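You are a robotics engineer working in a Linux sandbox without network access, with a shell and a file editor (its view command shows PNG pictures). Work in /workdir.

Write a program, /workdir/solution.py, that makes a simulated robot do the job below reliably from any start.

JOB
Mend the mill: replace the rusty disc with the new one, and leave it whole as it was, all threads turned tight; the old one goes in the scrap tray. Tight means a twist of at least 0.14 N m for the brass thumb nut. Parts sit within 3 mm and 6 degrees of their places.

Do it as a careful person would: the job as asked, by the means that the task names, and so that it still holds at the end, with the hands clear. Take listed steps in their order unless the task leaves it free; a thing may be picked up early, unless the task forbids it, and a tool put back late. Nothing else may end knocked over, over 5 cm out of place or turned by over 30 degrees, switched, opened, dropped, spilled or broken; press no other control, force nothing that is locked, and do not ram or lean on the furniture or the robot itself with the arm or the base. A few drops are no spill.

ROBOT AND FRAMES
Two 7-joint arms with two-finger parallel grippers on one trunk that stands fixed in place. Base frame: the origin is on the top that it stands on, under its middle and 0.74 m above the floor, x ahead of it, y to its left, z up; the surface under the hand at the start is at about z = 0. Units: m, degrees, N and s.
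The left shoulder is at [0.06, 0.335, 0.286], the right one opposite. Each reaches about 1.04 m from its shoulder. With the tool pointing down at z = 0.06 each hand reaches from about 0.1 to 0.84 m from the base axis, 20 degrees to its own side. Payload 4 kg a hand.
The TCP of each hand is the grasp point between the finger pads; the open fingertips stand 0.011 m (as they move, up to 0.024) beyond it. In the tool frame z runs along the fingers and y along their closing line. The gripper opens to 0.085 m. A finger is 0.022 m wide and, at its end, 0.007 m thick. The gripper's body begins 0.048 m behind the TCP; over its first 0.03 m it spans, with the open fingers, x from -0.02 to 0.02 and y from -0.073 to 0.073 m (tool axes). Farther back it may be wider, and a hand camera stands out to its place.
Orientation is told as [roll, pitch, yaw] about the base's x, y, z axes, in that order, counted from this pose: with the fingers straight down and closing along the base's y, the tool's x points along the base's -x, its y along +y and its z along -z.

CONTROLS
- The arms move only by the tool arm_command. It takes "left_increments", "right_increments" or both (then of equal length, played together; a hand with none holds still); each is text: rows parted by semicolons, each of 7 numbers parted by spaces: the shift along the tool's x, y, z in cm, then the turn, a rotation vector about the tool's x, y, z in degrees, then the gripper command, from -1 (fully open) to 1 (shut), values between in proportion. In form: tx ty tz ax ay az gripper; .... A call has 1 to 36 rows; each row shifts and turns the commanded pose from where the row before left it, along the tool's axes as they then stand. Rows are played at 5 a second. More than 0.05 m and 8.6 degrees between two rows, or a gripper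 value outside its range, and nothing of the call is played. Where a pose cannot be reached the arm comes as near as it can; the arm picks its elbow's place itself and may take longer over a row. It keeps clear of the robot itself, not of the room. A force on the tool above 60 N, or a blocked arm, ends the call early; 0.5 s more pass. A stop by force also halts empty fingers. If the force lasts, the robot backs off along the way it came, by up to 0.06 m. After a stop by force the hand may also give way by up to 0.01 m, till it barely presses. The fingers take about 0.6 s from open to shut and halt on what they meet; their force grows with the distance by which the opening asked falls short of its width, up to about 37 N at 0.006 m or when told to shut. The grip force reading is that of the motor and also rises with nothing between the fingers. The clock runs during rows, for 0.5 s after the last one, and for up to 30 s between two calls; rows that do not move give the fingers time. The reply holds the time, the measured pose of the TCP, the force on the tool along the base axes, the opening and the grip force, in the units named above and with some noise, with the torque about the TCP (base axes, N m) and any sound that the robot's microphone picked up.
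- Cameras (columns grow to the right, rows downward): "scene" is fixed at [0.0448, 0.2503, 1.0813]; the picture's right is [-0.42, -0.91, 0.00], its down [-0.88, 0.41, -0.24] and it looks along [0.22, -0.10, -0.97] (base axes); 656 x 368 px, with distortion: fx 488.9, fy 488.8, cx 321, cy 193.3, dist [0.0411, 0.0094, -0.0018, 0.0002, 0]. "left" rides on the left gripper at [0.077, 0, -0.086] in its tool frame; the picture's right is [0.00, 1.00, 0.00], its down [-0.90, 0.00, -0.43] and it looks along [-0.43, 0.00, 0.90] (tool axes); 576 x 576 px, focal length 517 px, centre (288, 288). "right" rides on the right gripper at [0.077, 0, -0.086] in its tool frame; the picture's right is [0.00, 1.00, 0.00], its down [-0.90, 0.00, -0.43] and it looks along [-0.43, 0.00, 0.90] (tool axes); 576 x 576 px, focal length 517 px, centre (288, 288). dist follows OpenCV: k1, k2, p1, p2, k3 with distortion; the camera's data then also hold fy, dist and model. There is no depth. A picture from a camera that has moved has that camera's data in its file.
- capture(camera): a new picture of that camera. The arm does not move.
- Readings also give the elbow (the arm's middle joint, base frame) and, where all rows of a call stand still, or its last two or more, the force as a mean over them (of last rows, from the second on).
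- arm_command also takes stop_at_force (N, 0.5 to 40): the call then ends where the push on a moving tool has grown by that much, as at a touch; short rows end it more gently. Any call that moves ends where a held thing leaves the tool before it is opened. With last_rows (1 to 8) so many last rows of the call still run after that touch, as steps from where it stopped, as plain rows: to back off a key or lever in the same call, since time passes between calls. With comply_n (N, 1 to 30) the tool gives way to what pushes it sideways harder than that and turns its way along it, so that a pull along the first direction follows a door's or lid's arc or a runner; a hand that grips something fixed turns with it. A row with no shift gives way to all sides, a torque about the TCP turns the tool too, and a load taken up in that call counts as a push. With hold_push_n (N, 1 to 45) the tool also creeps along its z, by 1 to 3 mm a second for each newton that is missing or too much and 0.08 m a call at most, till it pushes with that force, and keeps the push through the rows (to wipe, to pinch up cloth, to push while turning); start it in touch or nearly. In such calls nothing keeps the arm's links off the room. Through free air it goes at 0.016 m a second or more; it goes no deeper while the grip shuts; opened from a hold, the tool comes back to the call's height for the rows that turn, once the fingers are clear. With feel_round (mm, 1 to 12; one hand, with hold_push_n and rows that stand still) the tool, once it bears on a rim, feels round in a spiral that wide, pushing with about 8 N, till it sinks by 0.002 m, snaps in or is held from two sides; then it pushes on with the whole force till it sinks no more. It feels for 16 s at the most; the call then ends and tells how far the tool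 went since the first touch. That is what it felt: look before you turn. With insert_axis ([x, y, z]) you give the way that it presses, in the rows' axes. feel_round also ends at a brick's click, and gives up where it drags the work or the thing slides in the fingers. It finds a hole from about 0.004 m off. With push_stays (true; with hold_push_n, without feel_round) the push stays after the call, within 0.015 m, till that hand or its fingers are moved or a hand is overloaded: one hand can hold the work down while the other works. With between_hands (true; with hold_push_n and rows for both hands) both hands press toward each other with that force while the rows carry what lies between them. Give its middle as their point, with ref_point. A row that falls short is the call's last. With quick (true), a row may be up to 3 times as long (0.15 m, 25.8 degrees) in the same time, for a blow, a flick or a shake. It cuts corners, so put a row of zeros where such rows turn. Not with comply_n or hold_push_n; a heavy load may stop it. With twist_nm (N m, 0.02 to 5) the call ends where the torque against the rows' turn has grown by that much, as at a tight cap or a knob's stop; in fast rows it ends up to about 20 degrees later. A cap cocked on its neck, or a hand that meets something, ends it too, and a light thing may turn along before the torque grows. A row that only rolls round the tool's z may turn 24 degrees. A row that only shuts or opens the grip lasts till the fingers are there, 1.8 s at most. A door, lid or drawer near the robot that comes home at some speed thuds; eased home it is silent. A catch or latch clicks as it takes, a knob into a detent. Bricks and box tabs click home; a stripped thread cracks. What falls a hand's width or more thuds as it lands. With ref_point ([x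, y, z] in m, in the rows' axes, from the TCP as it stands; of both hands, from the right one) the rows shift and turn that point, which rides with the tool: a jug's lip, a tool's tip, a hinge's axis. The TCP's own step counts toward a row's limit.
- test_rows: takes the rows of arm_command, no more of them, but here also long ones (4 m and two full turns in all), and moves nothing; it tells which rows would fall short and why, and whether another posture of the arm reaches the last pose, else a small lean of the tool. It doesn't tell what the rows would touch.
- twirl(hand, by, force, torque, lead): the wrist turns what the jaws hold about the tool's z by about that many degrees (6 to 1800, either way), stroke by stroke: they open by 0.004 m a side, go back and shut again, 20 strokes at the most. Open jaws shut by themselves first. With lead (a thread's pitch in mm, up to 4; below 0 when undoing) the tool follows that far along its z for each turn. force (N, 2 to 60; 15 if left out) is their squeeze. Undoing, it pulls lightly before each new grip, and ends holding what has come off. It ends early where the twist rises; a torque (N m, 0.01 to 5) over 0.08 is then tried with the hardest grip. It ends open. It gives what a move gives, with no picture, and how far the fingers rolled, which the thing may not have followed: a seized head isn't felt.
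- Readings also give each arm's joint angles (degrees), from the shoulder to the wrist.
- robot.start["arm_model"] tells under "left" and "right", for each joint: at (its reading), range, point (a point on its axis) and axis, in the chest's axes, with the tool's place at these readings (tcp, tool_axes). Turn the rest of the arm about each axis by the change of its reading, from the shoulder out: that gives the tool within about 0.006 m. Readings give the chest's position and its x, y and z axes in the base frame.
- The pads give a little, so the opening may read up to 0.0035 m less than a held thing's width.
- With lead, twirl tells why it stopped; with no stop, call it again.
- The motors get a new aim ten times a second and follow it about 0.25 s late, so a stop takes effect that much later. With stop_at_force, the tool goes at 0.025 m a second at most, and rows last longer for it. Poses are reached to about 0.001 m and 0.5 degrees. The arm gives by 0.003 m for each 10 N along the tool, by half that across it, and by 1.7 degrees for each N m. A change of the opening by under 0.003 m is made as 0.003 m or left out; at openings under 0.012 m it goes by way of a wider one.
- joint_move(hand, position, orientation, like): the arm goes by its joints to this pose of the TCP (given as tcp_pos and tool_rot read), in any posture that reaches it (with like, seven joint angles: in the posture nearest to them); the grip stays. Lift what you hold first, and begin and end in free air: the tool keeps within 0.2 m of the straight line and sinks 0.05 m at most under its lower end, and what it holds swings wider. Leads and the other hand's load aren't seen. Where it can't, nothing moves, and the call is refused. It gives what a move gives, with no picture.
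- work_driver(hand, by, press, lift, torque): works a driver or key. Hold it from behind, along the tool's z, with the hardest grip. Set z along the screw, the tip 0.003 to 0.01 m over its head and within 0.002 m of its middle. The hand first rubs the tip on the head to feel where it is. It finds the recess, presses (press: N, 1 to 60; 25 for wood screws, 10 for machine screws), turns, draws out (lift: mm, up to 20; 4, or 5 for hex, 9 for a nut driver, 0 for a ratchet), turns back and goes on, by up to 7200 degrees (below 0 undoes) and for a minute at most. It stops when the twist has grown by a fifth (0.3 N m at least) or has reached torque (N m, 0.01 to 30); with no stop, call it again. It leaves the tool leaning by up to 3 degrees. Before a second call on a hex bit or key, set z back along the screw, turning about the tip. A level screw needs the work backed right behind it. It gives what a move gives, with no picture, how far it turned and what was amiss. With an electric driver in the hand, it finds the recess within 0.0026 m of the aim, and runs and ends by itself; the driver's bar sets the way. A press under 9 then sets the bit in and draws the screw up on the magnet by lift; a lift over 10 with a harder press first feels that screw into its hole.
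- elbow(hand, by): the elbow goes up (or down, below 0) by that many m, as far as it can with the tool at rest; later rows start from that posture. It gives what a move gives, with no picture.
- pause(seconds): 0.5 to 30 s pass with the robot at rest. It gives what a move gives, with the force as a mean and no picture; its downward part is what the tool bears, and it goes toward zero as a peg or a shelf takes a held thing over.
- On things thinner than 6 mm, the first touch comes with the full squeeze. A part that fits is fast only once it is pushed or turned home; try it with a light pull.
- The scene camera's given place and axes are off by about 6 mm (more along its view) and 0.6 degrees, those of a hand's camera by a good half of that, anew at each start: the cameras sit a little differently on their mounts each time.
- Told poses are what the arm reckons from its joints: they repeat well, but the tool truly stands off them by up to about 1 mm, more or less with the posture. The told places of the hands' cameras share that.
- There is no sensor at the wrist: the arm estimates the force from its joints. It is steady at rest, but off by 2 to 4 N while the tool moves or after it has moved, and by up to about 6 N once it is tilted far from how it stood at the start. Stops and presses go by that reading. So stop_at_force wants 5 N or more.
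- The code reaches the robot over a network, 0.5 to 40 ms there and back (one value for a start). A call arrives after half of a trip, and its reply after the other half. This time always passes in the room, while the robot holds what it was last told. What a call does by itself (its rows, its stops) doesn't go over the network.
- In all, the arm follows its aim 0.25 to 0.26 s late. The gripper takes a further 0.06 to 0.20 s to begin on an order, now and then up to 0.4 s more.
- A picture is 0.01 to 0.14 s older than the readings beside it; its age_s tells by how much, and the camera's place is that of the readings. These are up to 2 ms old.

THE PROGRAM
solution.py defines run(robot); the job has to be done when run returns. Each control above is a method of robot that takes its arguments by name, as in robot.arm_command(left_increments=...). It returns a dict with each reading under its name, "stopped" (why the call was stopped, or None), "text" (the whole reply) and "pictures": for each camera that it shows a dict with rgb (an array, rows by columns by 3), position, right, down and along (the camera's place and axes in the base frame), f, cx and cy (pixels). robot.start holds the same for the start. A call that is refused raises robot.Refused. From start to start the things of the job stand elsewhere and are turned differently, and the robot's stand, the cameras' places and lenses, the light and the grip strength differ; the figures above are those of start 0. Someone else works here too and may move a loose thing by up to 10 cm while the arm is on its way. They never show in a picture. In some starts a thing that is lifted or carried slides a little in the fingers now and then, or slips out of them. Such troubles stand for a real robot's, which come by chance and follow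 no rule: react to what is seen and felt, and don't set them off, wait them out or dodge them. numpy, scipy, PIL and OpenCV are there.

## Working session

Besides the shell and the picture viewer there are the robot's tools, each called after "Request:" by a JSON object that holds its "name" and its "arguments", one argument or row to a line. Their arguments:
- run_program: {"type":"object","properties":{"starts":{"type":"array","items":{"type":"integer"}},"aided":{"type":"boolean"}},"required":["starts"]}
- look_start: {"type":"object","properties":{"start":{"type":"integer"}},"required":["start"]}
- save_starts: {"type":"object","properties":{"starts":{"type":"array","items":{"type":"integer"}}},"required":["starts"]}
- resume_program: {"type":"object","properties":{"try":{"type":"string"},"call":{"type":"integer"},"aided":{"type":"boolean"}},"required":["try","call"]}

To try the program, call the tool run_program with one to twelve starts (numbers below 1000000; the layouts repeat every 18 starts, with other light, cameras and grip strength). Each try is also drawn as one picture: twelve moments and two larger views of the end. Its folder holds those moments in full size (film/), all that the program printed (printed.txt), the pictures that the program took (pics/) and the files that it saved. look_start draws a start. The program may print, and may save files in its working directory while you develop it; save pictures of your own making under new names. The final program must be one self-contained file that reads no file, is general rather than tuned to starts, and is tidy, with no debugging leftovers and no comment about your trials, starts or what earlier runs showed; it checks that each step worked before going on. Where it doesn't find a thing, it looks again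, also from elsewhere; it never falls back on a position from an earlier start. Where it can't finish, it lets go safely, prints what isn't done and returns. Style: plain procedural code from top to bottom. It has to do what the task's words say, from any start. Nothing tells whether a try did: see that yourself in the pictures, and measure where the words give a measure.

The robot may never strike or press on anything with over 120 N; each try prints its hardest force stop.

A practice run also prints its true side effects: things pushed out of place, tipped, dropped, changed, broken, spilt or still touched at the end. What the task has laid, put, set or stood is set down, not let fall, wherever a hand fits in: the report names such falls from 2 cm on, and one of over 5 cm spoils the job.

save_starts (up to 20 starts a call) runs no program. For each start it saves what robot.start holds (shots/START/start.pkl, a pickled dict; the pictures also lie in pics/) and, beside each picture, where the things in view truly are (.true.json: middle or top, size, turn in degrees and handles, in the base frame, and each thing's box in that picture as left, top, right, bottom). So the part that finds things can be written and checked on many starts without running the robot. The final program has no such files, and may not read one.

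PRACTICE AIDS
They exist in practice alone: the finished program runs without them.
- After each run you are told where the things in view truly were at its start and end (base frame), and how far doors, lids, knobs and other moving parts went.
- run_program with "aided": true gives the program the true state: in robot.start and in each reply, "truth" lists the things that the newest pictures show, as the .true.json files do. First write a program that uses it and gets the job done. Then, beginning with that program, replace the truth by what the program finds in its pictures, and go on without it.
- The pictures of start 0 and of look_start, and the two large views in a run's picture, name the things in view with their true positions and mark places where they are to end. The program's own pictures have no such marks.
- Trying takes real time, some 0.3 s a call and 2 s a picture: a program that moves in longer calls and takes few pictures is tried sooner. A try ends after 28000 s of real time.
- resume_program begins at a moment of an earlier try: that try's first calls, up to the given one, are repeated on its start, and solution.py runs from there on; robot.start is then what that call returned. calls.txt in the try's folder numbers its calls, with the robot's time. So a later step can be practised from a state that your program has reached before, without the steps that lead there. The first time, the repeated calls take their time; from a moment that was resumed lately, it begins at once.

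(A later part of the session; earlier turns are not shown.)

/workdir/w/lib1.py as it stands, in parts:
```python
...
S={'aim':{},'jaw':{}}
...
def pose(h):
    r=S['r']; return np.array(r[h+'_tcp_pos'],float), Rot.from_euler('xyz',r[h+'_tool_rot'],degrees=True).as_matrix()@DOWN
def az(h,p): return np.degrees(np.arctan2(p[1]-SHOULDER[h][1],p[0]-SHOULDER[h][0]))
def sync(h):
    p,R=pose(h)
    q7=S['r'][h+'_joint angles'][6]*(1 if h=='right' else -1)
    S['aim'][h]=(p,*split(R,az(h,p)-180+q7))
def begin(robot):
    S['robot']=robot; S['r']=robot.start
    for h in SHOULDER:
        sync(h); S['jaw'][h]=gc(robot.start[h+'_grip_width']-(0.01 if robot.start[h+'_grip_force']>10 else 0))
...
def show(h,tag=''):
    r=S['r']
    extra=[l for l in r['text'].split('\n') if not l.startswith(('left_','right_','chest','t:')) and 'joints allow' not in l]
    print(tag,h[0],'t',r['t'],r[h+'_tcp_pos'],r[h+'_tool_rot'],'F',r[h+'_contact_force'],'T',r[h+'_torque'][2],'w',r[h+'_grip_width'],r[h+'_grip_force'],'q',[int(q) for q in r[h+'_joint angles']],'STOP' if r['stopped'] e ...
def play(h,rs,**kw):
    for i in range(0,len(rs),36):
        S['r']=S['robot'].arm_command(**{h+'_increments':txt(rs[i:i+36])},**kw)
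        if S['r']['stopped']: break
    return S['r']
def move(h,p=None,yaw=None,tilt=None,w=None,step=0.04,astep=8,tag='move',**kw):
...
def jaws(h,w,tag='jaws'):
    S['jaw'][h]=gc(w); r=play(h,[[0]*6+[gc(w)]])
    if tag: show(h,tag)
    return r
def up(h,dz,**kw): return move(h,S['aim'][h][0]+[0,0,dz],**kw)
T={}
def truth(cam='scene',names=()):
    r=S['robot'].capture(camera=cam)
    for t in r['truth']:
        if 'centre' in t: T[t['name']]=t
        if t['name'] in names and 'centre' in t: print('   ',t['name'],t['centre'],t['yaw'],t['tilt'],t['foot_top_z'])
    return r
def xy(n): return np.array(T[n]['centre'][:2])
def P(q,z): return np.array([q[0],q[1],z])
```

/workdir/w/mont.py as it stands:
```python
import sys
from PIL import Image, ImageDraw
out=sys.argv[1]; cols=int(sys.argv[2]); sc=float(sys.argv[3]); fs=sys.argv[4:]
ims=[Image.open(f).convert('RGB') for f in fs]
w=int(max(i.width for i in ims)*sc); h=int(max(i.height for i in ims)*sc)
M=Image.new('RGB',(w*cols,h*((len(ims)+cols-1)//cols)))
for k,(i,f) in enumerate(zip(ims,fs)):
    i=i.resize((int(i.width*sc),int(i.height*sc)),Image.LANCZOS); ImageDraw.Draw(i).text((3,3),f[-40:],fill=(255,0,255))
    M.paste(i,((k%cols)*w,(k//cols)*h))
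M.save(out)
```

Request:
{"name": "resume_program", "arguments": {
  "try": "007_start0",
  "call": 47,
  "aided": true
}}

```text
start 0: the program ran to its end; ended at 222 s after 104 calls; force stops 0; side effects: fm crank is still touched; picture: runs/009_start0/film.png
truly, at the start (base frame, m): food mill bowl middle [0.274, 0.275, 0.059], turned -95.0 degrees; new disc middle [0.348, 0.004, 0.025], turned 13.0 degrees; mill crank middle [0.264, 0.218, 0.098], turned -95.0 degrees; brass thumb nut middle [0.265, 0.231, 0.116], turned -95.0 degrees; rusty disc middle [0.265, 0.231, 0.075], turned -95.0 degrees; scrap tray top [0.31, -0.18, 0.004], turned -90.0 degrees; crank rest middle [0.32, 0.495, 0.03], turned -90.0 degrees; leaflet middle [0.596, 0.288, 0.133], turned -98.0 degrees; scrap tray middle [0.31, -0.18, 0.011], turned -90.0 degrees
truly, at the end (base frame, m): food mill bowl middle [0.271, 0.276, 0.059], turned -92.0 degrees; new disc middle [0.265, 0.232, 0.075], turned -26.0 degrees; mill crank middle [0.264, 0.218, 0.14], turned -93.0 degrees; brass thumb nut middle [0.171, 0.049, 0.009], turned 151.0 degrees; rusty disc middle [0.312, -0.18, 0.029], turned -126.0 degrees; scrap tray top [0.31, -0.18, 0.004], turned -90.0 degrees; scrap tray middle [0.31, -0.18, 0.011], turned -90.0 degrees; crank rest middle [0.32, 0.496, 0.03], turned -90.0 degrees; leaflet middle [0.596, 0.288, 0.133], turned -98.0 degrees
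  
move err[ 0.8  0.  -0.3] l t 205.4 [0.3208, 0.495, 0.1797] [-0.1, 0.0, 179.9] F [-0.6, 2.4, -0.8] T 0.02 w 0.0444 0.1 q [-37, 10, -6, 121, 1, 47, 30]  
move err[ 1.1  1.  -0.6] l t 207.2 [0.3211, 0.496, 0.0684] [-0.1, 0.0, 179.9] F [-1.5, -0.7, 0.9] T 0.15 w 0.0444 0.1 q [-35, 25, -4, 130, 4, 23, 28]  
 fix err[ 0.4 -0.6  0.7] l t 207.9 [0.3204, 0.4944, 0.0697] [-0.1, 0.1, 179.9] F [-1.3, 1.8, 0.4] T -0.02 w 0.0444 0.0 q [-35, 25, -4, 130, 4, 23, 27]  
 fix err[-0.9 -0.1 -0.6] l t 208.6 [0.3191, 0.4949, 0.0684] [-0.1, 0.1, 180.0] F [-1.9, 0.9, 0.4] T 0.0 w 0.0444 0.1 q [-35, 25, -4, 130, 4, 23, 28]  
jaws l t 209.8 [0.3192, 0.4954, 0.0682] [-0.1, 0.1, 180.0] F [-1.4, 3.1, 1.1] T 0.03 w 0.0248 32.9 q [-35, 25, -4, 130, 4, 23, 28]  
    mill crank [0.306, 0.496, 0.057] 179.0 4 [0.01, 0.105]
move err[-1.   0.  -0.5] l t 212.7 [0.319, 0.495, 0.1885] [-0.1, 0.1, 180.0] F [-1.9, 0.5, -0.8] T -0.08 w 0.0248 33.1 q [-37, 9, -5, 121, 1, 49, 31]  
move err[-0.9  0.1 -0.7] l t 215.9 [0.2641, 0.2321, 0.1893] [0.4, 0.2, -92.1] F [-1.2, 1.2, -1.4] T -0.02 w 0.0248 33.6 q [-5, 0, -30, 132, 0, 48, -112]  
 fix err[0.3 0.2 0. ] l t 216.6 [0.2653, 0.2322, 0.19] [-0.3, 0.2, -91.4] F [-1.7, 1.6, -2.0] T -0.05 w 0.0248 33.1 q [-5, 0, -30, 131, 0, 49, -113]  
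 fix err[ 0.2  0.2 -0.1] l t 217.3 [0.2652, 0.2322, 0.1899] [0.2, 0.1, -92.4] F [-1.4, 1.4, -1.3] T -0.1 w 0.0248 33.4 q [-5, 0, -30, 131, 0, 48, -112]  
    food mill bowl [0.271, 0.276, 0.059] -92.0 0 [0.0, 0.118]
    mill crank [0.265, 0.219, 0.179] -93.0 4 [0.132, 0.226]
move err[-0.1 -0.4 -0.3] l t 218.5 [0.2649, 0.2316, 0.1647] [0.2, 0.1, -92.6] F [-0.9, 0.8, -1.4] T 0.08 w 0.0248 33.6 q [-4, 3, -31, 134, 2, 42, -116]  
 fix err[ 1.   0.  -0.5] l t 219.2 [0.266, 0.232, 0.1645] [0.1, 0.1, -91.6] F [-1.4, 1.9, -0.7] T 0.04 w 0.0248 33.3 q [-4, 3, -30, 134, 2, 42, -116]  
 fix err[-0.4 -0.3  0.2] l t 220.0 [0.2646, 0.2317, 0.1652] [0.2, 0.2, -92.2] F [1.2, 2.6, -1.3] T -0.05 w 0.0248 32.8 q [-4, 3, -31, 134, 2, 42, -116]  
    mill crank [0.264, 0.219, 0.154] -93.0 4 [0.107, 0.201]
move err[-0.5 -1.2 50.5] l t 222.0 [0.2645, 0.2308, 0.1505] [0.1, 0.1, -92.2] F [-1.7, 0.2, 1.6] T -0.03 w 0.0248 33.3 q [-3, 5, -30, 136, 5, 38, -119] STOP ["stopped in row 7 (left hand): the force on the tool changed by as much as was asked; the commanded pose now lies on the row's line, as far along as the tool got"]
    food mill bowl [0.271, 0.276, 0.059] -92.0 0 [0.0, 0.118]
    mill crank [0.264, 0.218, 0.14] -93.0 3 [0.093, 0.186]
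```

```bash
cd /workdir; d=$(ls -d runs/* | tail -1); cut -c1-190 $d/printed.txt; tail -3 $d/calls.txt
```

```text
 r t 108.0 [0.264, 0.2309, 0.1439] [-0.1, 0.3, 10.6] F [-1.5, 0.6, -0.9] T -0.11 w 0.029 29.8 q [86, 49, 35, 66, -27, 71, 138]  
move err[ 0.2  0.1 -1.1] r t 108.8 [0.2642, 0.231, 0.144] [-0.1, 0.4, 10.6] F [-1.6, 0.7, -2.0] T -0.08 w 0.029 28.9 q [85, 49, 34, 66, -27, 72, 138]  
move err[ 1.5 -0.1  1.5] r t 110.1 [0.2655, 0.2308, 0.1466] [0.1, 0.1, 35.2] F [0.3, 0.2, 0.9] T 0.1 w 0.029 29.2 q [83, 48, 29, 66, -23, 70, 160]  
move err[1.3 0.4 1.2] r t 111.5 [0.2653, 0.2313, 0.1543] [0.0, 0.0, 35.1] F [1.6, -0.3, -1.0] T 0.04 w 0.029 29.7 q [83, 48, 29, 65, -22, 71, 159]  
    food mill bowl [0.271, 0.276, 0.059] -92.0 0 [0.0, 0.118]
    brass thumb nut [0.266, 0.232, 0.134] -68.0 0 [0.125, 0.143]
move err[0.5 0.3 1. ] r t 115.8 [0.2655, 0.2313, 0.211] [0.1, 0.1, -110.5] F [1.8, -0.1, -0.1] T 0.05 w 0.029 29.4 q [94, 52, 61, 60, -44, 87, 25]  
 fix err[ 0.  -0.2  0.5] r t 116.5 [0.265, 0.2308, 0.2105] [0.0, 0.1, -110.0] F [2.2, 0.6, -1.7] T 0.15 w 0.029 29.6 q [94, 52, 60, 60, -44, 87, 25]  
    food mill bowl [0.271, 0.276, 0.059] -92.0 0 [0.0, 0.118]
    brass thumb nut [0.265, 0.231, 0.19] 147.0 0 [0.181, 0.199]
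move err[ 0.3 -1.  -0.9] r t 118.5 [0.1703, 0.049, 0.1991] [0.0, 0.0, -105.8] F [2.4, 0.0, -0.2] T 0.02 w 0.029 29.6 q [122, 32, 72, 107, -33, 66, 36]  
move err[ 1.2 -0.6 -1.4] r t 119.9 [0.1712, 0.0494, 0.0436] [0.1, 0.2, -105.8] F [2.5, -0.6, -0.2] T 0.06 w 0.029 29.6 q [108, 44, 51, 117, -52, 44, 50]  
    brass thumb nut [0.171, 0.049, 0.023] 151.0 0 [0.014, 0.032]
move err[ 1.  -0.3  9.7] r t 122.5 [0.171, 0.0497, 0.0297] [0.0, 0.1, -105.8] F [2.9, -0.4, 1.1] T 0.08 w 0.029 29.9 q [106, 46, 49, 117, -54, 42, 51] STOP ["stopped in row 10 (right hand): 
    brass thumb nut [0.171, 0.049, 0.009] 151.0 0 [0.0, 0.018]
jaws r t 123.5 [0.171, 0.0498, 0.0297] [0.0, 0.1, -105.8] F [3.0, -0.3, 0.9] T 0.1 w 0.0504 0.1 q [106, 46, 49, 117, -54, 42, 52]  
move err[-0.7 -0.5  0. ] r t 124.6 [0.1703, 0.0492, 0.1297] [0.0, 0.2, -105.8] F [1.4, -0.2, -0.5] T -0.11 w 0.0504 0.1 q [115, 35, 61, 113, -39, 54, 40]  
    brass thumb nut [0.171, 0.049, 0.009] 151.0 0 [0.0, 0.018]
move err[-0.6  0.  -0.1] r t 127.0 [0.2994, -0.15, 0.2999] [0.0, 0.3, -105.7] F [1.7, 1.0, -1.3] T 0.19 w 0.0504 0.1 q [133, 8, 108, 109, -8, 73, 51]  
move err[0.1 0.9 0.5] l t 130.2 [0.2651, 0.2319, 0.2205] [0.1, -0.1, -92.1] F [0.0, 3.3, -1.3] T -0.05 w 0.0448 0.0 q [5, -4, -18, 128, -1, 56, -110]  
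 fix err[-0.3  0.3 -0.5] l t 131.7 [0.2647, 0.2313, 0.2195] [0.1, 0.0, -92.2] F [-0.4, 2.3, -0.1] T -0.06 w 0.0448 0.1 q [5, -4, -18, 128, -1, 55, -110]  
    mill crank [0.264, 0.218, 0.098] -92.0 3 [0.052, 0.144]
    rusty disc [0.265, 0.231, 0.075] -92.0 0 [0.05, 0.1]
move err[-0.6 -0.3 -1.1] l t 133.9 [0.2644, 0.2307, 0.1089] [0.1, -0.1, -92.2] F [0.3, 0.9, 0.0] T 0.01 w 0.0448 0.1 q [10, 12, -17, 141, 8, 27, -122]  
 fix err[0.1 0.3 0.2] l t 134.6 [0.2651, 0.2313, 0.1102] [-0.4, 0.1, -91.7] F [-1.5, 0.6, -1.4] T -0.09 w 0.0448 0.1 q [10, 12, -17, 140, 7, 28, -122]  
    mill crank [0.264, 0.218, 0.098] -92.0 3 [0.052, 0.144]
    rusty disc [0.265, 0.231, 0.075] -92.0 0 [0.05, 0.1]
jaws l t 135.6 [0.2652, 0.2311, 0.11] [-0.4, 0.2, -91.6] F [-2.5, 0.7, -0.9] T -0.03 w 0.0248 34.8 q [10, 12, -17, 140, 7, 28, -122]  
    mill crank [0.265, 0.218, 0.098] -92.0 3 [0.052, 0.144]
    rusty disc [0.265, 0.231, 0.075] -92.0 0 [0.05, 0.1]
move err[ 0.5 -0.3  0.6] l t 138.0 [0.2655, 0.2307, 0.1806] [-0.3, 0.1, -91.6] F [-1.8, 2.7, -0.1] T 0.01 w 0.0248 34.9 q [7, 0, -18, 132, 0, 46, -114]  
    food mill bowl [0.271, 0.276, 0.059] -92.0 0 [0.0, 0.118]
    mill crank [0.265, 0.217, 0.168] -92.0 3 [0.123, 0.214]
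    rusty disc [0.265, 0.232, 0.075] -93.0 0 [0.05, 0.1]
move err[-1.3  0.3  0.8] l t 141.2 [0.3187, 0.4953, 0.1908] [-0.4, -0.2, -179.5] F [-3.0, -0.5, -1.5] T -0.04 w 0.0248 34.9 q [-39, 9, -8, 120, 2, 50, 29]  
 fix err[ 0.7 -0.5  0.3] l t 142.0 [0.3207, 0.4945, 0.1903] [0.2, 0.0, 179.9] F [-1.8, 0.8, -0.9] T -0.02 w 0.0248 34.7 q [-39, 9, -8, 120, 1, 50, 30]  
 fix err[-0.1  0.  -0.3] l t 142.7 [0.3199, 0.495, 0.1897] [0.2, 0.0, 179.9] F [-1.7, 1.5, -0.8] T 0.03 w 0.0248 34.6 q [-40, 9, -8, 120, 1, 50, 31]  
    mill crank [0.306, 0.495, 0.178] 179.0 3 [0.131, 0.224]
move err[ 0.   0.1 -0.9] l t 144.1 [0.32, 0.4951, 0.1241] [-0.1, 0.1, 180.0] F [-1.3, -0.1, -1.8] T 0.07 w 0.0248 34.7 q [-38, 17, -7, 126, 3, 35, 28]  
 fix err[-0.2  0.   0.6] l t 144.8 [0.3198, 0.495, 0.1256] [-0.1, 0.1, 180.0] F [-1.2, 0.6, -1.5] T 0.04 w 0.0248 35.0 q [-38, 17, -7, 126, 3, 36, 28]  
    mill crank [0.306, 0.495, 0.113] 179.0 3 [0.067, 0.159]
move err[-0.4  0.   9.8] l t 148.7 [0.3196, 0.495, 0.0698] [-0.1, 0.1, 180.0] F [-0.6, 1.4, 0.1] T 0.04 w 0.0248 34.9 q [-36, 25, -5, 130, 5, 24, 26] STOP ["stopped in row 17 (left hand): th
    mill crank [0.306, 0.495, 0.058] 179.0 2 [0.012, 0.104]
    crank rest [0.32, 0.495, 0.03] -90.0 0 [0.0, 0.06]
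jaws l t 149.7 [0.3196, 0.495, 0.0698] [-0.1, 0.1, 180.0] F [-0.3, 1.8, -0.7] T 0.03 w 0.0444 0.0 q [-36, 25, -5, 130, 5, 23, 26]  
    mill crank [0.306, 0.495, 0.057] 179.0 4 [0.01, 0.105]
move err[0.6 0.4 0.4] l t 151.0 [0.3202, 0.4954, 0.1802] [-0.2, 0.2, 180.0] F [-2.2, 2.2, 0.8] T -0.02 w 0.0444 0.1 q [-39, 10, -7, 121, 1, 47, 30]  
    mill crank [0.306, 0.495, 0.057] 179.0 4 [0.01, 0.105]
move err[0.8 0.3 0. ] l t 152.4 [0.3008, 0.5503, 0.3] [-0.1, 0.2, -180.0] F [-2.1, -0.1, -1.1] T -0.05 w 0.0444 0.1 q [-45, 3, -2, 104, 0, 71, 42]  
move err[-1.8  1.2 -0.6] r t 155.1 [0.2632, 0.2322, 0.2194] [0.2, -0.3, -109.8] F [2.2, 0.0, -0.5] T 0.11 w 0.0403 0.1 q [93, 52, 60, 59, -43, 89, 24]  
 fix err[ 1.  -0.3  1.1] r t 155.8 [0.266, 0.2307, 0.2211] [-0.1, 0.5, -109.8] F [1.7, 1.6, 0.1] T -0.07 w 0.0403 0.0 q [93, 51, 60, 60, -43, 88, 25]  
 fix err[ 0.1 -0.6 -0.7] r t 156.6 [0.2651, 0.2304, 0.2193] [-0.1, 0.0, -110.3] F [2.2, -0.2, 0.0] T 0.0 w 0.0403 0.1 q [93, 51, 60, 59, -43, 88, 24]  
    rusty disc [0.265, 0.232, 0.075] -93.0 0 [0.05, 0.1]
move err[-1.2 -0.7 -0.8] r t 158.7 [0.2638, 0.2303, 0.0992] [-0.2, -0.1, -110.3] F [1.9, 0.6, 1.0] T 0.02 w 0.0403 0.0 q [95, 59, 57, 70, -48, 74, 29]  
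 fix err[0.9 0.5 0.9] r t 159.5 [0.2659, 0.2315, 0.1009] [-0.1, 0.0, -109.8] F [1.3, 0.2, 1.1] T -0.01 w 0.0403 0.1 q [94, 59, 57, 69, -48, 74, 30]  
 fix err[-0.4 -0.5 -0.8] r t 160.2 [0.2646, 0.2305, 0.0992] [0.4, -0.1, -109.8] F [2.4, -0.5, 0.0] T 0.0 w 0.0403 0.2 q [95, 59, 57, 70, -48, 74, 29]  
    rusty disc [0.265, 0.232, 0.075] -93.0 0 [0.05, 0.1]
jaws r t 161.4 [0.2648, 0.2305, 0.0991] [0.3, -0.1, -109.8] F [2.3, -0.7, 0.3] T 0.02 w 0.0168 26.4 q [95, 59, 57, 70, -48, 74, 30]  
move err[-0.2 -0.4 -0.1] r t 164.1 [0.2648, 0.2306, 0.1849] [0.4, -0.1, -109.8] F [2.6, -0.8, -1.4] T -0.05 w 0.0168 27.0 q [94, 53, 59, 63, -44, 84, 26]  
    food mill bowl [0.271, 0.276, 0.059] -92.0 0 [0.0, 0.118]
    rusty disc [0.265, 0.231, 0.161] -89.0 0 [0.136, 0.186]
move err[ 0.1 -0.6 -0.1] r t 168.1 [0.3101, -0.1806, 0.1799] [0.0, 0.3, -147.9] F [2.8, 0.1, -1.1] T 0.1 w 0.0168 26.6 q [96, 25, 88, 126, -30, 56, 41]  
    rusty disc [0.311, -0.18, 0.156] -127.0 0 [0.13, 0.181]
move err[ 0.9 -0.7 -0.2] r t 169.2 [0.3109, -0.1807, 0.0698] [0.1, 0.3, -148.0] F [1.9, -0.9, 0.0] T 0.0 w 0.0168 26.9 q [75, 35, 62, 135, -54, 39, 60]  
move err[ 0.8 -0.3 13.4] r t 171.3 [0.3108, -0.1803, 0.0534] [0.1, 0.2, -147.8] F [3.4, -0.6, 1.6] T 0.17 w 0.0168 27.1 q [72, 37, 58, 135, -58, 37, 64] STOP ["stopped in row 7 (right hand):
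jaws r t 172.2 [0.3108, -0.1804, 0.0533] [0.1, 0.2, -147.9] F [3.5, -0.2, 1.4] T 0.11 w 0.0399 0.2 q [72, 37, 58, 135, -58, 37, 64]  
move err[ 0.1  0.1 -0.4] r t 173.3 [0.3109, -0.1802, 0.153] [0.0, 0.4, -147.9] F [1.9, 0.3, -0.3] T 0.09 w 0.0399 0.1 q [90, 26, 80, 129, -33, 51, 43]  
    rusty disc [0.312, -0.18, 0.029] -126.0 0 [0.004, 0.054]
move err[ 1.6  0.5 -1.5] r t 176.1 [0.2666, 0.2315, 0.2485] [0.3, -0.5, -110.2] F [1.7, 0.2, 0.2] T 0.17 w 0.0399 0.1 q [91, 50, 59, 54, -41, 93, 22]  
    food mill bowl [0.271, 0.276, 0.059] -92.0 0 [0.0, 0.118]
move err[ 2.3 -0.2  0. ] r t 177.1 [0.2673, 0.2308, 0.17] [0.1, -0.1, -110.3] F [2.8, 0.7, 0.2] T -0.1 w 0.0399 0.0 q [93, 54, 58, 64, -43, 82, 26]  
    food mill bowl [0.271, 0.276, 0.059] -92.0 0 [0.0, 0.118]
move err[ 2.3  0.  -0.3] r t 178.1 [0.2673, 0.231, 0.2497] [0.1, -0.1, -110.3] F [1.5, 0.4, -0.1] T 0.03 w 0.0399 0.1 q [92, 50, 59, 55, -41, 92, 22]  
move err[0.5 0.3 0. ] r t 180.7 [0.3485, 0.0043, 0.18] [0.2, 0.0, -70.9] F [1.9, -1.2, 0.1] T 0.03 w 0.0399 0.1 q [84, 32, 54, 100, -29, 62, 88]  
 fix err[ 0.6  0.2 -0.1] r t 181.5 [0.3486, 0.0042, 0.1799] [0.2, 0.0, -70.4] F [2.0, -0.5, 0.1] T 0.12 w 0.0399 0.0 q [84, 32, 54, 100, -29, 62, 88]  
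    new disc [0.348, 0.004, 0.025] 13.0 0 [0.0, 0.05]
move err[ 0.4 -1.  -0.4] r t 183.4 [0.3484, 0.003, 0.0496] [-0.1, -0.3, -69.9] F [1.2, 1.2, 1.2] T 0.24 w 0.0399 0.0 q [77, 44, 43, 107, -42, 45, 99]  
 fix err[-0.2  0.2 -0.2] r t 184.9 [0.3478, 0.0042, 0.0498] [0.3, 0.1, -70.4] F [1.7, -0.4, 0.3] T 0.09 w 0.0399 0.1 q [77, 44, 43, 108, -42, 44, 99]  
    new disc [0.348, 0.004, 0.025] 13.0 0 [0.0, 0.05]
jaws r t 185.9 [0.3478, 0.0042, 0.0498] [0.3, 0.1, -70.4] F [2.0, -0.3, 0.6] T 0.09 w 0.0178 32.3 q [77, 44, 43, 108, -42, 44, 99]  
move err[-1.1 -0.8  0.1] r t 187.8 [0.3469, 0.0032, 0.1901] [0.3, 0.1, -70.4] F [1.9, -0.3, -0.7] T 0.04 w 0.0178 32.3 q [85, 31, 54, 99, -28, 63, 87]  
    new disc [0.347, 0.003, 0.166] 13.0 0 [0.14, 0.191]
move err[-0.6 -0.7 -0.6] r t 190.4 [0.2644, 0.2303, 0.1894] [0.5, 0.0, -110.2] F [2.3, -0.2, -0.8] T 0.11 w 0.0178 32.2 q [94, 52, 58, 63, -42, 83, 25]  
 fix err[1.  0.3 0.6] r t 191.1 [0.266, 0.2313, 0.1906] [-0.1, 0.2, -110.1] F [1.1, 0.6, -0.6] T 0.16 w 0.0178 31.8 q [93, 52, 57, 62, -42, 84, 25]  
 fix err[-0.2  0.8  0.4] r t 191.8 [0.2648, 0.2318, 0.1904] [0.4, 0.2, -109.6] F [2.4, 0.2, -0.6] T 0.15 w 0.0178 31.9 q [94, 52, 57, 62, -42, 83, 25]  
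    food mill bowl [0.271, 0.276, 0.059] -92.0 0 [0.0, 0.118]
    new disc [0.265, 0.232, 0.166] -26.0 0 [0.141, 0.191]
move err[-0.2  0.1 -0.3] r t 192.8 [0.2648, 0.2311, 0.1727] [0.4, 0.1, -109.6] F [2.6, 0.5, -1.2] T 0.16 w 0.0178 31.9 q [94, 53, 58, 64, -43, 81, 26]  
    new disc [0.265, 0.231, 0.148] -26.0 0 [0.123, 0.173]
move err[0.3 0.8 9.6] r t 198.8 [0.2653, 0.2318, 0.0996] [0.3, 0.2, -109.6] F [3.0, 0.1, 1.6] T 0.06 w 0.0175 31.4 q [94, 58, 55, 70, -46, 73, 29] STOP ["stopped in row 27 (right hand): the 
    food mill bowl [0.271, 0.276, 0.059] -92.0 0 [0.0, 0.118]
    new disc [0.265, 0.232, 0.075] -27.0 0 [0.05, 0.1]
jaws r t 199.8 [0.2653, 0.2318, 0.0996] [0.3, 0.2, -109.6] F [3.0, 0.8, 1.1] T 0.05 w 0.0399 0.1 q [94, 58, 55, 70, -46, 73, 29]  
    new disc [0.265, 0.232, 0.075] -27.0 0 [0.05, 0.1]
move err[ 0.2 -0.8  0.8] r t 200.9 [0.2655, 0.231, 0.2104] [0.4, 0.3, -109.6] F [1.1, 0.2, -0.1] T 0.03 w 0.0399 0.0 q [93, 51, 58, 61, -41, 86, 24]  
    food mill bowl [0.271, 0.276, 0.059] -92.0 0 [0.0, 0.118]
    new disc [0.265, 0.232, 0.075] -27.0 0 [0.05, 0.1]
move err[-1.  -0.4 -0.2] r t 204.1 [0.299, -0.1504, 0.2998] [0.3, 0.3, -109.6] F [1.0, -0.2, 0.0] T 0.12 w 0.0399 0.0 q [137, 7, 111, 109, -7, 72, 46]  
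move err[ 0.8  0.  -0.3] l t 205.4 [0.3208, 0.495, 0.1797] [-0.1, 0.0, 179.9] F [-0.6, 2.4, -0.8] T 0.02 w 0.0444 0.1 q [-37, 10, -6, 121, 1, 47, 30]  
move err[ 1.1  1.  -0.6] l t 207.2 [0.3211, 0.496, 0.0684] [-0.1, 0.0, 179.9] F [-1.5, -0.7, 0.9] T 0.15 w 0.0444 0.1 q [-35, 25, -4, 130, 4, 23, 28]  
 fix err[ 0.4 -0.6  0.7] l t 207.9 [0.3204, 0.4944, 0.0697] [-0.1, 0.1, 179.9] F [-1.3, 1.8, 0.4] T -0.02 w 0.0444 0.0 q [-35, 25, -4, 130, 4, 23, 27]  
 fix err[-0.9 -0.1 -0.6] l t 208.6 [0.3191, 0.4949, 0.0684] [-0.1, 0.1, 180.0] F [-1.9, 0.9, 0.4] T 0.0 w 0.0444 0.1 q [-35, 25, -4, 130, 4, 23, 28]  
jaws l t 209.8 [0.3192, 0.4954, 0.0682] [-0.1, 0.1, 180.0] F [-1.4, 3.1, 1.1] T 0.03 w 0.0248 32.9 q [-35, 25, -4, 130, 4, 23, 28]  
    mill crank [0.306, 0.496, 0.057] 179.0 4 [0.01, 0.105]
move err[-1.   0.  -0.5] l t 212.7 [0.319, 0.495, 0.1885] [-0.1, 0.1, 180.0] F [-1.9, 0.5, -0.8] T -0.08 w 0.0248 33.1 q [-37, 9, -5, 121, 1, 49, 31]  
move err[-0.9  0.1 -0.7] l t 215.9 [0.2641, 0.2321, 0.1893] [0.4, 0.2, -92.1] F [-1.2, 1.2, -1.4] T -0.02 w 0.0248 33.6 q [-5, 0, -30, 132, 0, 48, -112]  
 fix err[0.3 0.2 0. ] l t 216.6 [0.2653, 0.2322, 0.19] [-0.3, 0.2, -91.4] F [-1.7, 1.6, -2.0] T -0.05 w 0.0248 33.1 q [-5, 0, -30, 131, 0, 49, -113]  
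 fix err[ 0.2  0.2 -0.1] l t 217.3 [0.2652, 0.2322, 0.1899] [0.2, 0.1, -92.4] F [-1.4, 1.4, -1.3] T -0.1 w 0.0248 33.4 q [-5, 0, -30, 131, 0, 48, -112]  
    food mill bowl [0.271, 0.276, 0.059] -92.0 0 [0.0, 0.118]
    mill crank [0.265, 0.219, 0.179] -93.0 4 [0.132, 0.226]
move err[-0.1 -0.4 -0.3] l t 218.5 [0.2649, 0.2316, 0.1647] [0.2, 0.1, -92.6] F [-0.9, 0.8, -1.4] T 0.08 w 0.0248 33.6 q [-4, 3, -31, 134, 2, 42, -116]  
 fix err[ 1.   0.  -0.5] l t 219.2 [0.266, 0.232, 0.1645] [0.1, 0.1, -91.6] F [-1.4, 1.9, -0.7] T 0.04 w 0.0248 33.3 q [-4, 3, -30, 134, 2, 42, -116]  
 fix err[-0.4 -0.3  0.2] l t 220.0 [0.2646, 0.2317, 0.1652] [0.2, 0.2, -92.2] F [1.2, 2.6, -1.3] T -0.05 w 0.0248 32.8 q [-4, 3, -31, 134, 2, 42, -116]  
    mill crank [0.264, 0.219, 0.154] -93.0 4 [0.107, 0.201]
move err[-0.5 -1.2 50.5] l t 222.0 [0.2645, 0.2308, 0.1505] [0.1, 0.1, -92.2] F [-1.7, 0.2, 1.6] T -0.03 w 0.0248 33.3 q [-3, 5, -30, 136, 5, 38, -119] STOP ["stopped in row 7 (left hand): t
    food mill bowl [0.271, 0.276, 0.059] -92.0 0 [0.0, 0.118]
    mill crank [0.264, 0.218, 0.14] -93.0 3 [0.093, 0.186]
149 220.0 s capture
150 222.0 s arm_command
151 222.0 s capture
```

```bash
cd /workdir && P=($(ls runs/009_start0/pics/*.png | grep -v "000_\|scene")); echo ${#P[@]}; for i in ${!P[@]}; do echo -n "$i:$(basename ${P[$i]}) "; done; python3 w/mont.py w/a.png 4 0.78 ${P[2]} ${P[5]} ${P[6]} ${P[8]} ${P[9]} ${P[14]} ${P[20]} ${P[21]} ${P[24]} ${P[25]} ${P[29]} ${P[31]}
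```

```text
34
0:068_right.png 1:072_right.png 2:076_right.png 3:079_right.png 4:082_right.png 5:085_right.png 6:090_left.png 7:093_left.png 8:095_left.png 9:098_left.png 10:102_left.png 11:105_left.png 12:108_left.png 13:110_left.png 14:112_left.png 15:118_right.png 16:122_right.png 17:125_right.png 18:128_right.png 19:133_right.png 20:135_right.png 21:138_right.png 22:142_right.png 23:145_right.png 24:149_right.png 25:153_right.png 26:155_right.png 27:158_right.png 28:160_right.png 29:162_right.png 30:170_left.png 31:175_left.png 32:179_left.png 33:182_left.png 
```

View /workdir/w/a.png

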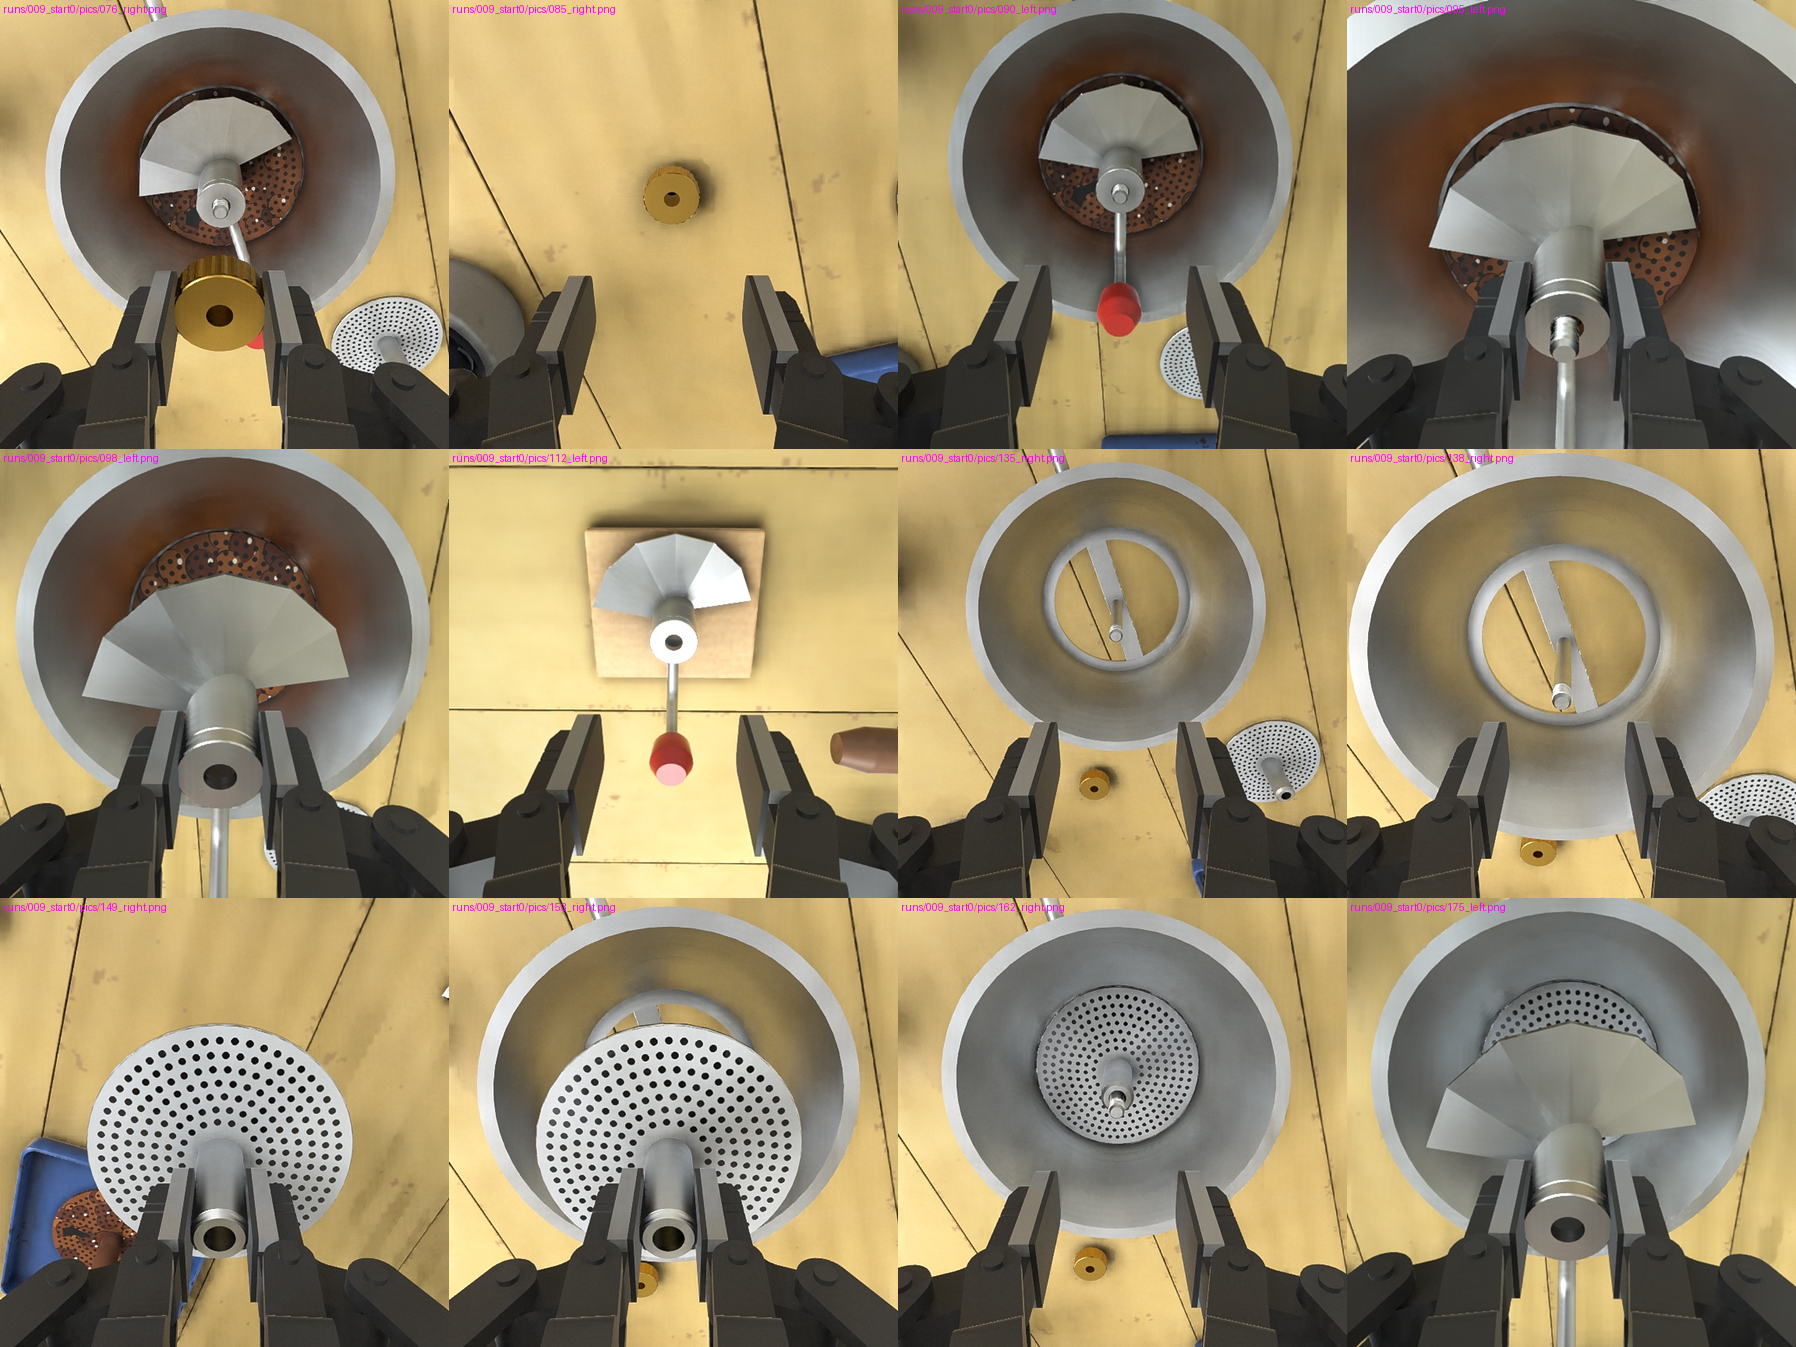

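```bash
cd /workdir && cat > w/e8.py <<'E'
NUT,BOWL,CRANK,OLD,NEW='brass thumb nut','food mill bowl','mill crank','rusty disc','new disc'
def run(robot):
    begin(robot); h='left'; show(h)
    T[NUT]={'centre':[0.171,0.049,0]}
    n=np.array([0.265,0.232])
    for a in (3,-3,0):
        move(h,None,None,(a,0)); truth(h,[CRANK])
    move(h,P(n,0.152),step=0.004)
    play(h,[[0]*6+[S['jaw'][h]]]*3,hold_push_n=8,feel_round=4); sync(h); show(h,'feel'); truth(h,[CRANK,BOWL])
    move(h,P(pose(h)[0],0.10),stop_at_force=6,step=0.003); truth(h,[CRANK,BOWL])
    if pose(h)[0][2]>0.115: return
    jaws(h,0.044); up(h,0.11); truth(h,[CRANK,BOWL,NEW]); move(h,[0.3,0.55,0.3])
    n=xy(NEW); h='right'; s=xy(NUT); mid=az(h,n)-180
    move(h,P(s,0.15),az(h,s)-180,(0,0),w=0.05); truth(h,[NUT]); move(h,P(s,0.029),step=0.02); jaws(h,0.02); up(h,0.17,step=0.02); truth(h,[NUT])
    move(h,P(n,0.2),mid+120,step=0.025); truth(h,[NUT]); move(h,P(n,0.153),step=0.01); truth(h,[NUT,BOWL])
    move(h,P(n,0.135),stop_at_force=5,step=0.001); truth(h,[NUT,BOWL])
    play(h,[[0]*6+[S['jaw'][h]]]*3,hold_push_n=6,feel_round=3); sync(h); show(h,'feel'); truth(h,[NUT,BOWL])
    up(h,-0.0008,yaw=mid-120); truth(h,[NUT,BOWL])
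E
cat w/lib1.py w/e8.py > solution.py
```

```text
(no output)
```

Request:
{"name": "resume_program", "arguments": {
  "try": "009_start0",
  "call": 149,
  "aided": true
}}

```text
start 0: the program ran to its end; ended at 281 s after 31 calls; force stops 0; side effects: fm nut is still touched; picture: runs/010_start0/film.png
truly, at the start (base frame, m): food mill bowl middle [0.274, 0.275, 0.059], turned -95.0 degrees; new disc middle [0.348, 0.004, 0.025], turned 13.0 degrees; mill crank middle [0.264, 0.218, 0.098], turned -95.0 degrees; brass thumb nut middle [0.265, 0.231, 0.116], turned -95.0 degrees; rusty disc middle [0.265, 0.231, 0.075], turned -95.0 degrees; scrap tray top [0.31, -0.18, 0.004], turned -90.0 degrees; crank rest middle [0.32, 0.495, 0.03], turned -90.0 degrees; leaflet middle [0.596, 0.288, 0.133], turned -98.0 degrees; scrap tray middle [0.31, -0.18, 0.011], turned -90.0 degrees
truly, at the end (base frame, m): food mill bowl middle [0.271, 0.267, 0.059], turned -95.0 degrees; new disc middle [0.263, 0.223, 0.075], turned -30.0 degrees; mill crank middle [0.262, 0.21, 0.098], turned -96.0 degrees; brass thumb nut middle [0.262, 0.223, 0.122], turned 25.0 degrees; rusty disc middle [0.312, -0.18, 0.029], turned -126.0 degrees; scrap tray top [0.31, -0.18, 0.004], turned -90.0 degrees; crank rest middle [0.32, 0.496, 0.03], turned -90.0 degrees; leaflet middle [0.596, 0.288, 0.133], turned -98.0 degrees; scrap tray middle [0.31, -0.18, 0.011], turned -90.0 degrees
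 -27.0 0 [0.05, 0.1]
    mill crank [0.264, 0.217, 0.098] -93.0 0 [0.055, 0.141]
move err[ 0.3 -1.2 -0.3] l t 240.9 [0.3003, 0.5488, 0.2997] [-0.1, 0.1, -92.5] F [-3.1, -1.6, 0.5] T -0.06 w 0.0444 0.1 q [-29, 3, 13, 104, 0, 72, -44]  
move err[0.  0.3 0.4] r t 243.3 [0.171, 0.0493, 0.1504] [0.0, 0.0, -106.2] F [2.2, -0.2, 0.3] T 0.08 w 0.05 0.1 q [116, 34, 63, 111, -36, 57, 38]  
    brass thumb nut [0.171, 0.049, 0.009] 151.0 0 [0.0, 0.018]
move err[-0.2  0.2  0.3] r t 245.3 [0.1708, 0.0492, 0.0293] [0.0, -0.1, -106.2] F [2.7, -0.7, 0.6] T 0.1 w 0.05 0.0 q [106, 46, 49, 117, -53, 42, 51]  
jaws r t 246.4 [0.1706, 0.0492, 0.0294] [0.0, -0.1, -106.2] F [2.5, -0.4, 0.3] T 0.1 w 0.029 31.4 q [106, 46, 49, 117, -53, 42, 51]  
move err[ 0.3 -0.4  0.6] r t 248.8 [0.1713, 0.0486, 0.1996] [0.0, 0.0, -106.2] F [2.2, -0.3, -1.1] T 0.09 w 0.029 30.9 q [119, 29, 67, 106, -30, 64, 33]  
    brass thumb nut [0.171, 0.049, 0.179] 151.0 0 [0.17, 0.188]
move err[ 0.4 -0.1  0.2] r t 252.3 [0.2654, 0.2289, 0.2002] [0.0, 0.1, 9.9] F [1.2, -0.6, -0.7] T 0.14 w 0.029 31.4 q [82, 45, 29, 61, -21, 77, 133]  
    brass thumb nut [0.265, 0.229, 0.18] -93.0 0 [0.171, 0.189]
move err[-0.2 -0.4  0.5] r t 253.9 [0.2648, 0.2286, 0.1535] [0.1, 0.1, 9.7] F [2.6, 0.6, -0.5] T 0.13 w 0.029 31.0 q [83, 47, 29, 66, -22, 71, 134]  
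    food mill bowl [0.271, 0.274, 0.059] -92.0 0 [0.0, 0.118]
    brass thumb nut [0.265, 0.229, 0.133] -93.0 0 [0.124, 0.142]
move err[-0.6 -0.8  8. ] r t 257.3 [0.2644, 0.2282, 0.143] [0.0, 0.1, 9.7] F [1.6, 0.1, 0.7] T 0.16 w 0.029 30.6 q [83, 48, 28, 67, -22, 69, 134] STOP ["stopped in row 14 (right hand): the force on the tool changed by as much as was asked; the commanded pose now lies on the row's line, as far along as the tool got"]
    food mill bowl [0.27, 0.273, 0.059] -92.0 0 [0.0, 0.118]
    brass thumb nut [0.264, 0.229, 0.123] -93.0 0 [0.114, 0.132]
feel r t 274.5 [0.2625, 0.2225, 0.1424] [0.2, -0.3, 9.2] F [2.8, -4.0, 5.7] T -0.06 w 0.0287 30.8 q [82, 46, 26, 69, -20, 67, 132]  ['the right tool went since the first touch: [-0.0019, -0.0058, -0.0008]']
    food mill bowl [0.271, 0.267, 0.059] -95.0 0 [0.0, 0.118]
    brass thumb nut [0.262, 0.223, 0.123] -96.0 0 [0.114, 0.132]
move err[-0.4  0.6 -0.1] r t 281.1 [0.2621, 0.2231, 0.1415] [0.0, 0.1, 129.8] F [2.3, -2.6, 3.8] T 0.15 w 0.0287 30.8 q [99, 61, 73, 69, -57, 85, -85]  
    food mill bowl [0.271, 0.267, 0.059] -95.0 0 [0.0, 0.118]
    brass thumb nut [0.262, 0.223, 0.122] 25.0 0 [0.113, 0.131]
```

```bash
cd /workdir; d=$(ls -d runs/* | tail -1); cut -c1-400 $d/printed.txt; tail -3 $d/calls.txt
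```

```text
 l t 220.0 [0.2647, 0.2318, 0.1652] [0.2, 0.2, -92.2] F [1.2, 2.5, -1.2] T -0.04 w 0.0248 33.3 q [-4, 3, -31, 134, 2, 42, -116]  ['taken']
move err[-0.1  0.7  0.1] l t 220.8 [0.2646, 0.2325, 0.1653] [-0.3, 2.7, -92.1] F [-0.1, 1.2, -0.4] T -0.06 w 0.0248 33.3 q [-2, 4, -31, 133, 6, 44, -122]  
    mill crank [0.264, 0.22, 0.154] -93.0 6 [0.104, 0.204]
move err[0.  0.2 0.5] l t 221.8 [0.2647, 0.232, 0.1657] [0.2, -3.4, -92.2] F [-1.4, 2.4, -0.9] T -0.03 w 0.0248 32.7 q [-7, 2, -29, 135, -3, 41, -106]  
    mill crank [0.264, 0.218, 0.156] -93.0 0 [0.112, 0.199]
move err[-0.8  0.6  0.8] l t 222.6 [0.2639, 0.2324, 0.166] [0.0, -0.3, -92.1] F [-3.0, 0.4, -2.0] T -0.11 w 0.0248 33.2 q [-5, 2, -30, 134, 1, 42, -114]  
    mill crank [0.263, 0.219, 0.155] -93.0 3 [0.108, 0.202]
move err[-0.3  0.1  0.5] l t 224.0 [0.2647, 0.2321, 0.1525] [0.0, -0.5, -92.1] F [-1.9, 0.5, 0.8] T 0.07 w 0.0248 33.0 q [-4, 5, -30, 136, 3, 39, -117]  
feel l t 234.7 [0.265, 0.2296, 0.1079] [-0.1, 0.0, -92.5] F [-2.8, 2.0, 0.0] T -0.08 w 0.0248 32.7 q [3, 13, -25, 140, 12, 27, -127] STOP ['the left tool went since the first touch: [-0.0001, -0.0022, -0.0004]', 'stopped in row 3 (left hand): it sank and bears again, or is held from two sides; the commanded pose is now the measured one']
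    food mill bowl [0.271, 0.274, 0.059] -92.0 0 [0.0, 0.118]
    mill crank [0.264, 0.217, 0.098] -93.0 0 [0.055, 0.141]
move err[-0.2  0.   7.9] l t 235.7 [0.2648, 0.2296, 0.1079] [-0.1, 0.0, -92.5] F [-1.9, 2.3, 1.2] T -0.08 w 0.0248 33.7 q [3, 13, -25, 140, 12, 27, -127] STOP ["stopped in row 3 (left hand): the force on the tool changed by as much as was asked; the commanded pose now lies on the row's line, as far along as the tool got"]
    food mill bowl [0.271, 0.274, 0.059] -92.0 0 [0.0, 0.118]
    mill crank [0.264, 0.217, 0.098] -93.0 0 [0.055, 0.141]
jaws l t 236.7 [0.2649, 0.2296, 0.1079] [-0.1, 0.0, -92.5] F [-1.3, 2.6, 0.3] T -0.07 w 0.0444 0.1 q [3, 13, -25, 140, 12, 27, -127]  
move err[0.2 0.5 0.4] l t 237.8 [0.265, 0.2301, 0.2183] [0.1, 0.0, -92.5] F [-1.4, 1.7, 0.1] T -0.05 w 0.0444 0.1 q [-4, -4, -27, 128, -2, 55, -109]  
    food mill bowl [0.271, 0.274, 0.059] -92.0 0 [0.0, 0.118]
    new disc [0.265, 0.229, 0.075] -27.0 0 [0.05, 0.1]
    mill crank [0.264, 0.217, 0.098] -93.0 0 [0.055, 0.141]
move err[ 0.3 -1.2 -0.3] l t 240.9 [0.3003, 0.5488, 0.2997] [-0.1, 0.1, -92.5] F [-3.1, -1.6, 0.5] T -0.06 w 0.0444 0.1 q [-29, 3, 13, 104, 0, 72, -44]  
move err[0.  0.3 0.4] r t 243.3 [0.171, 0.0493, 0.1504] [0.0, 0.0, -106.2] F [2.2, -0.2, 0.3] T 0.08 w 0.05 0.1 q [116, 34, 63, 111, -36, 57, 38]  
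    brass thumb nut [0.171, 0.049, 0.009] 151.0 0 [0.0, 0.018]
move err[-0.2  0.2  0.3] r t 245.3 [0.1708, 0.0492, 0.0293] [0.0, -0.1, -106.2] F [2.7, -0.7, 0.6] T 0.1 w 0.05 0.0 q [106, 46, 49, 117, -53, 42, 51]  
jaws r t 246.4 [0.1706, 0.0492, 0.0294] [0.0, -0.1, -106.2] F [2.5, -0.4, 0.3] T 0.1 w 0.029 31.4 q [106, 46, 49, 117, -53, 42, 51]  
move err[ 0.3 -0.4  0.6] r t 248.8 [0.1713, 0.0486, 0.1996] [0.0, 0.0, -106.2] F [2.2, -0.3, -1.1] T 0.09 w 0.029 30.9 q [119, 29, 67, 106, -30, 64, 33]  
    brass thumb nut [0.171, 0.049, 0.179] 151.0 0 [0.17, 0.188]
move err[ 0.4 -0.1  0.2] r t 252.3 [0.2654, 0.2289, 0.2002] [0.0, 0.1, 9.9] F [1.2, -0.6, -0.7] T 0.14 w 0.029 31.4 q [82, 45, 29, 61, -21, 77, 133]  
    brass thumb nut [0.265, 0.229, 0.18] -93.0 0 [0.171, 0.189]
move err[-0.2 -0.4  0.5] r t 253.9 [0.2648, 0.2286, 0.1535] [0.1, 0.1, 9.7] F [2.6, 0.6, -0.5] T 0.13 w 0.029 31.0 q [83, 47, 29, 66, -22, 71, 134]  
    food mill bowl [0.271, 0.274, 0.059] -92.0 0 [0.0, 0.118]
    brass thumb nut [0.265, 0.229, 0.133] -93.0 0 [0.124, 0.142]
move err[-0.6 -0.8  8. ] r t 257.3 [0.2644, 0.2282, 0.143] [0.0, 0.1, 9.7] F [1.6, 0.1, 0.7] T 0.16 w 0.029 30.6 q [83, 48, 28, 67, -22, 69, 134] STOP ["stopped in row 14 (right hand): the force on the tool changed by as much as was asked; the commanded pose now lies on the row's line, as far along as the tool got"]
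    food mill bowl [0.27, 0.273, 0.059] -92.0 0 [0.0, 0.118]
    brass thumb nut [0.264, 0.229, 0.123] -93.0 0 [0.114, 0.132]
feel r t 274.5 [0.2625, 0.2225, 0.1424] [0.2, -0.3, 9.2] F [2.8, -4.0, 5.7] T -0.06 w 0.0287 30.8 q [82, 46, 26, 69, -20, 67, 132]  ['the right tool went since the first touch: [-0.0019, -0.0058, -0.0008]']
    food mill bowl [0.271, 0.267, 0.059] -95.0 0 [0.0, 0.118]
    brass thumb nut [0.262, 0.223, 0.123] -96.0 0 [0.114, 0.132]
move err[-0.4  0.6 -0.1] r t 281.1 [0.2621, 0.2231, 0.1415] [0.0, 0.1, 129.8] F [2.3, -2.6, 3.8] T 0.15 w 0.0287 30.8 q [99, 61, 73, 69, -57, 85, -85]  
    food mill bowl [0.271, 0.267, 0.059] -95.0 0 [0.0, 0.118]
    brass thumb nut [0.262, 0.223, 0.122] 25.0 0 [0.113, 0.131]
178 274.5 s capture
179 281.1 s arm_command
180 281.1 s capture
```

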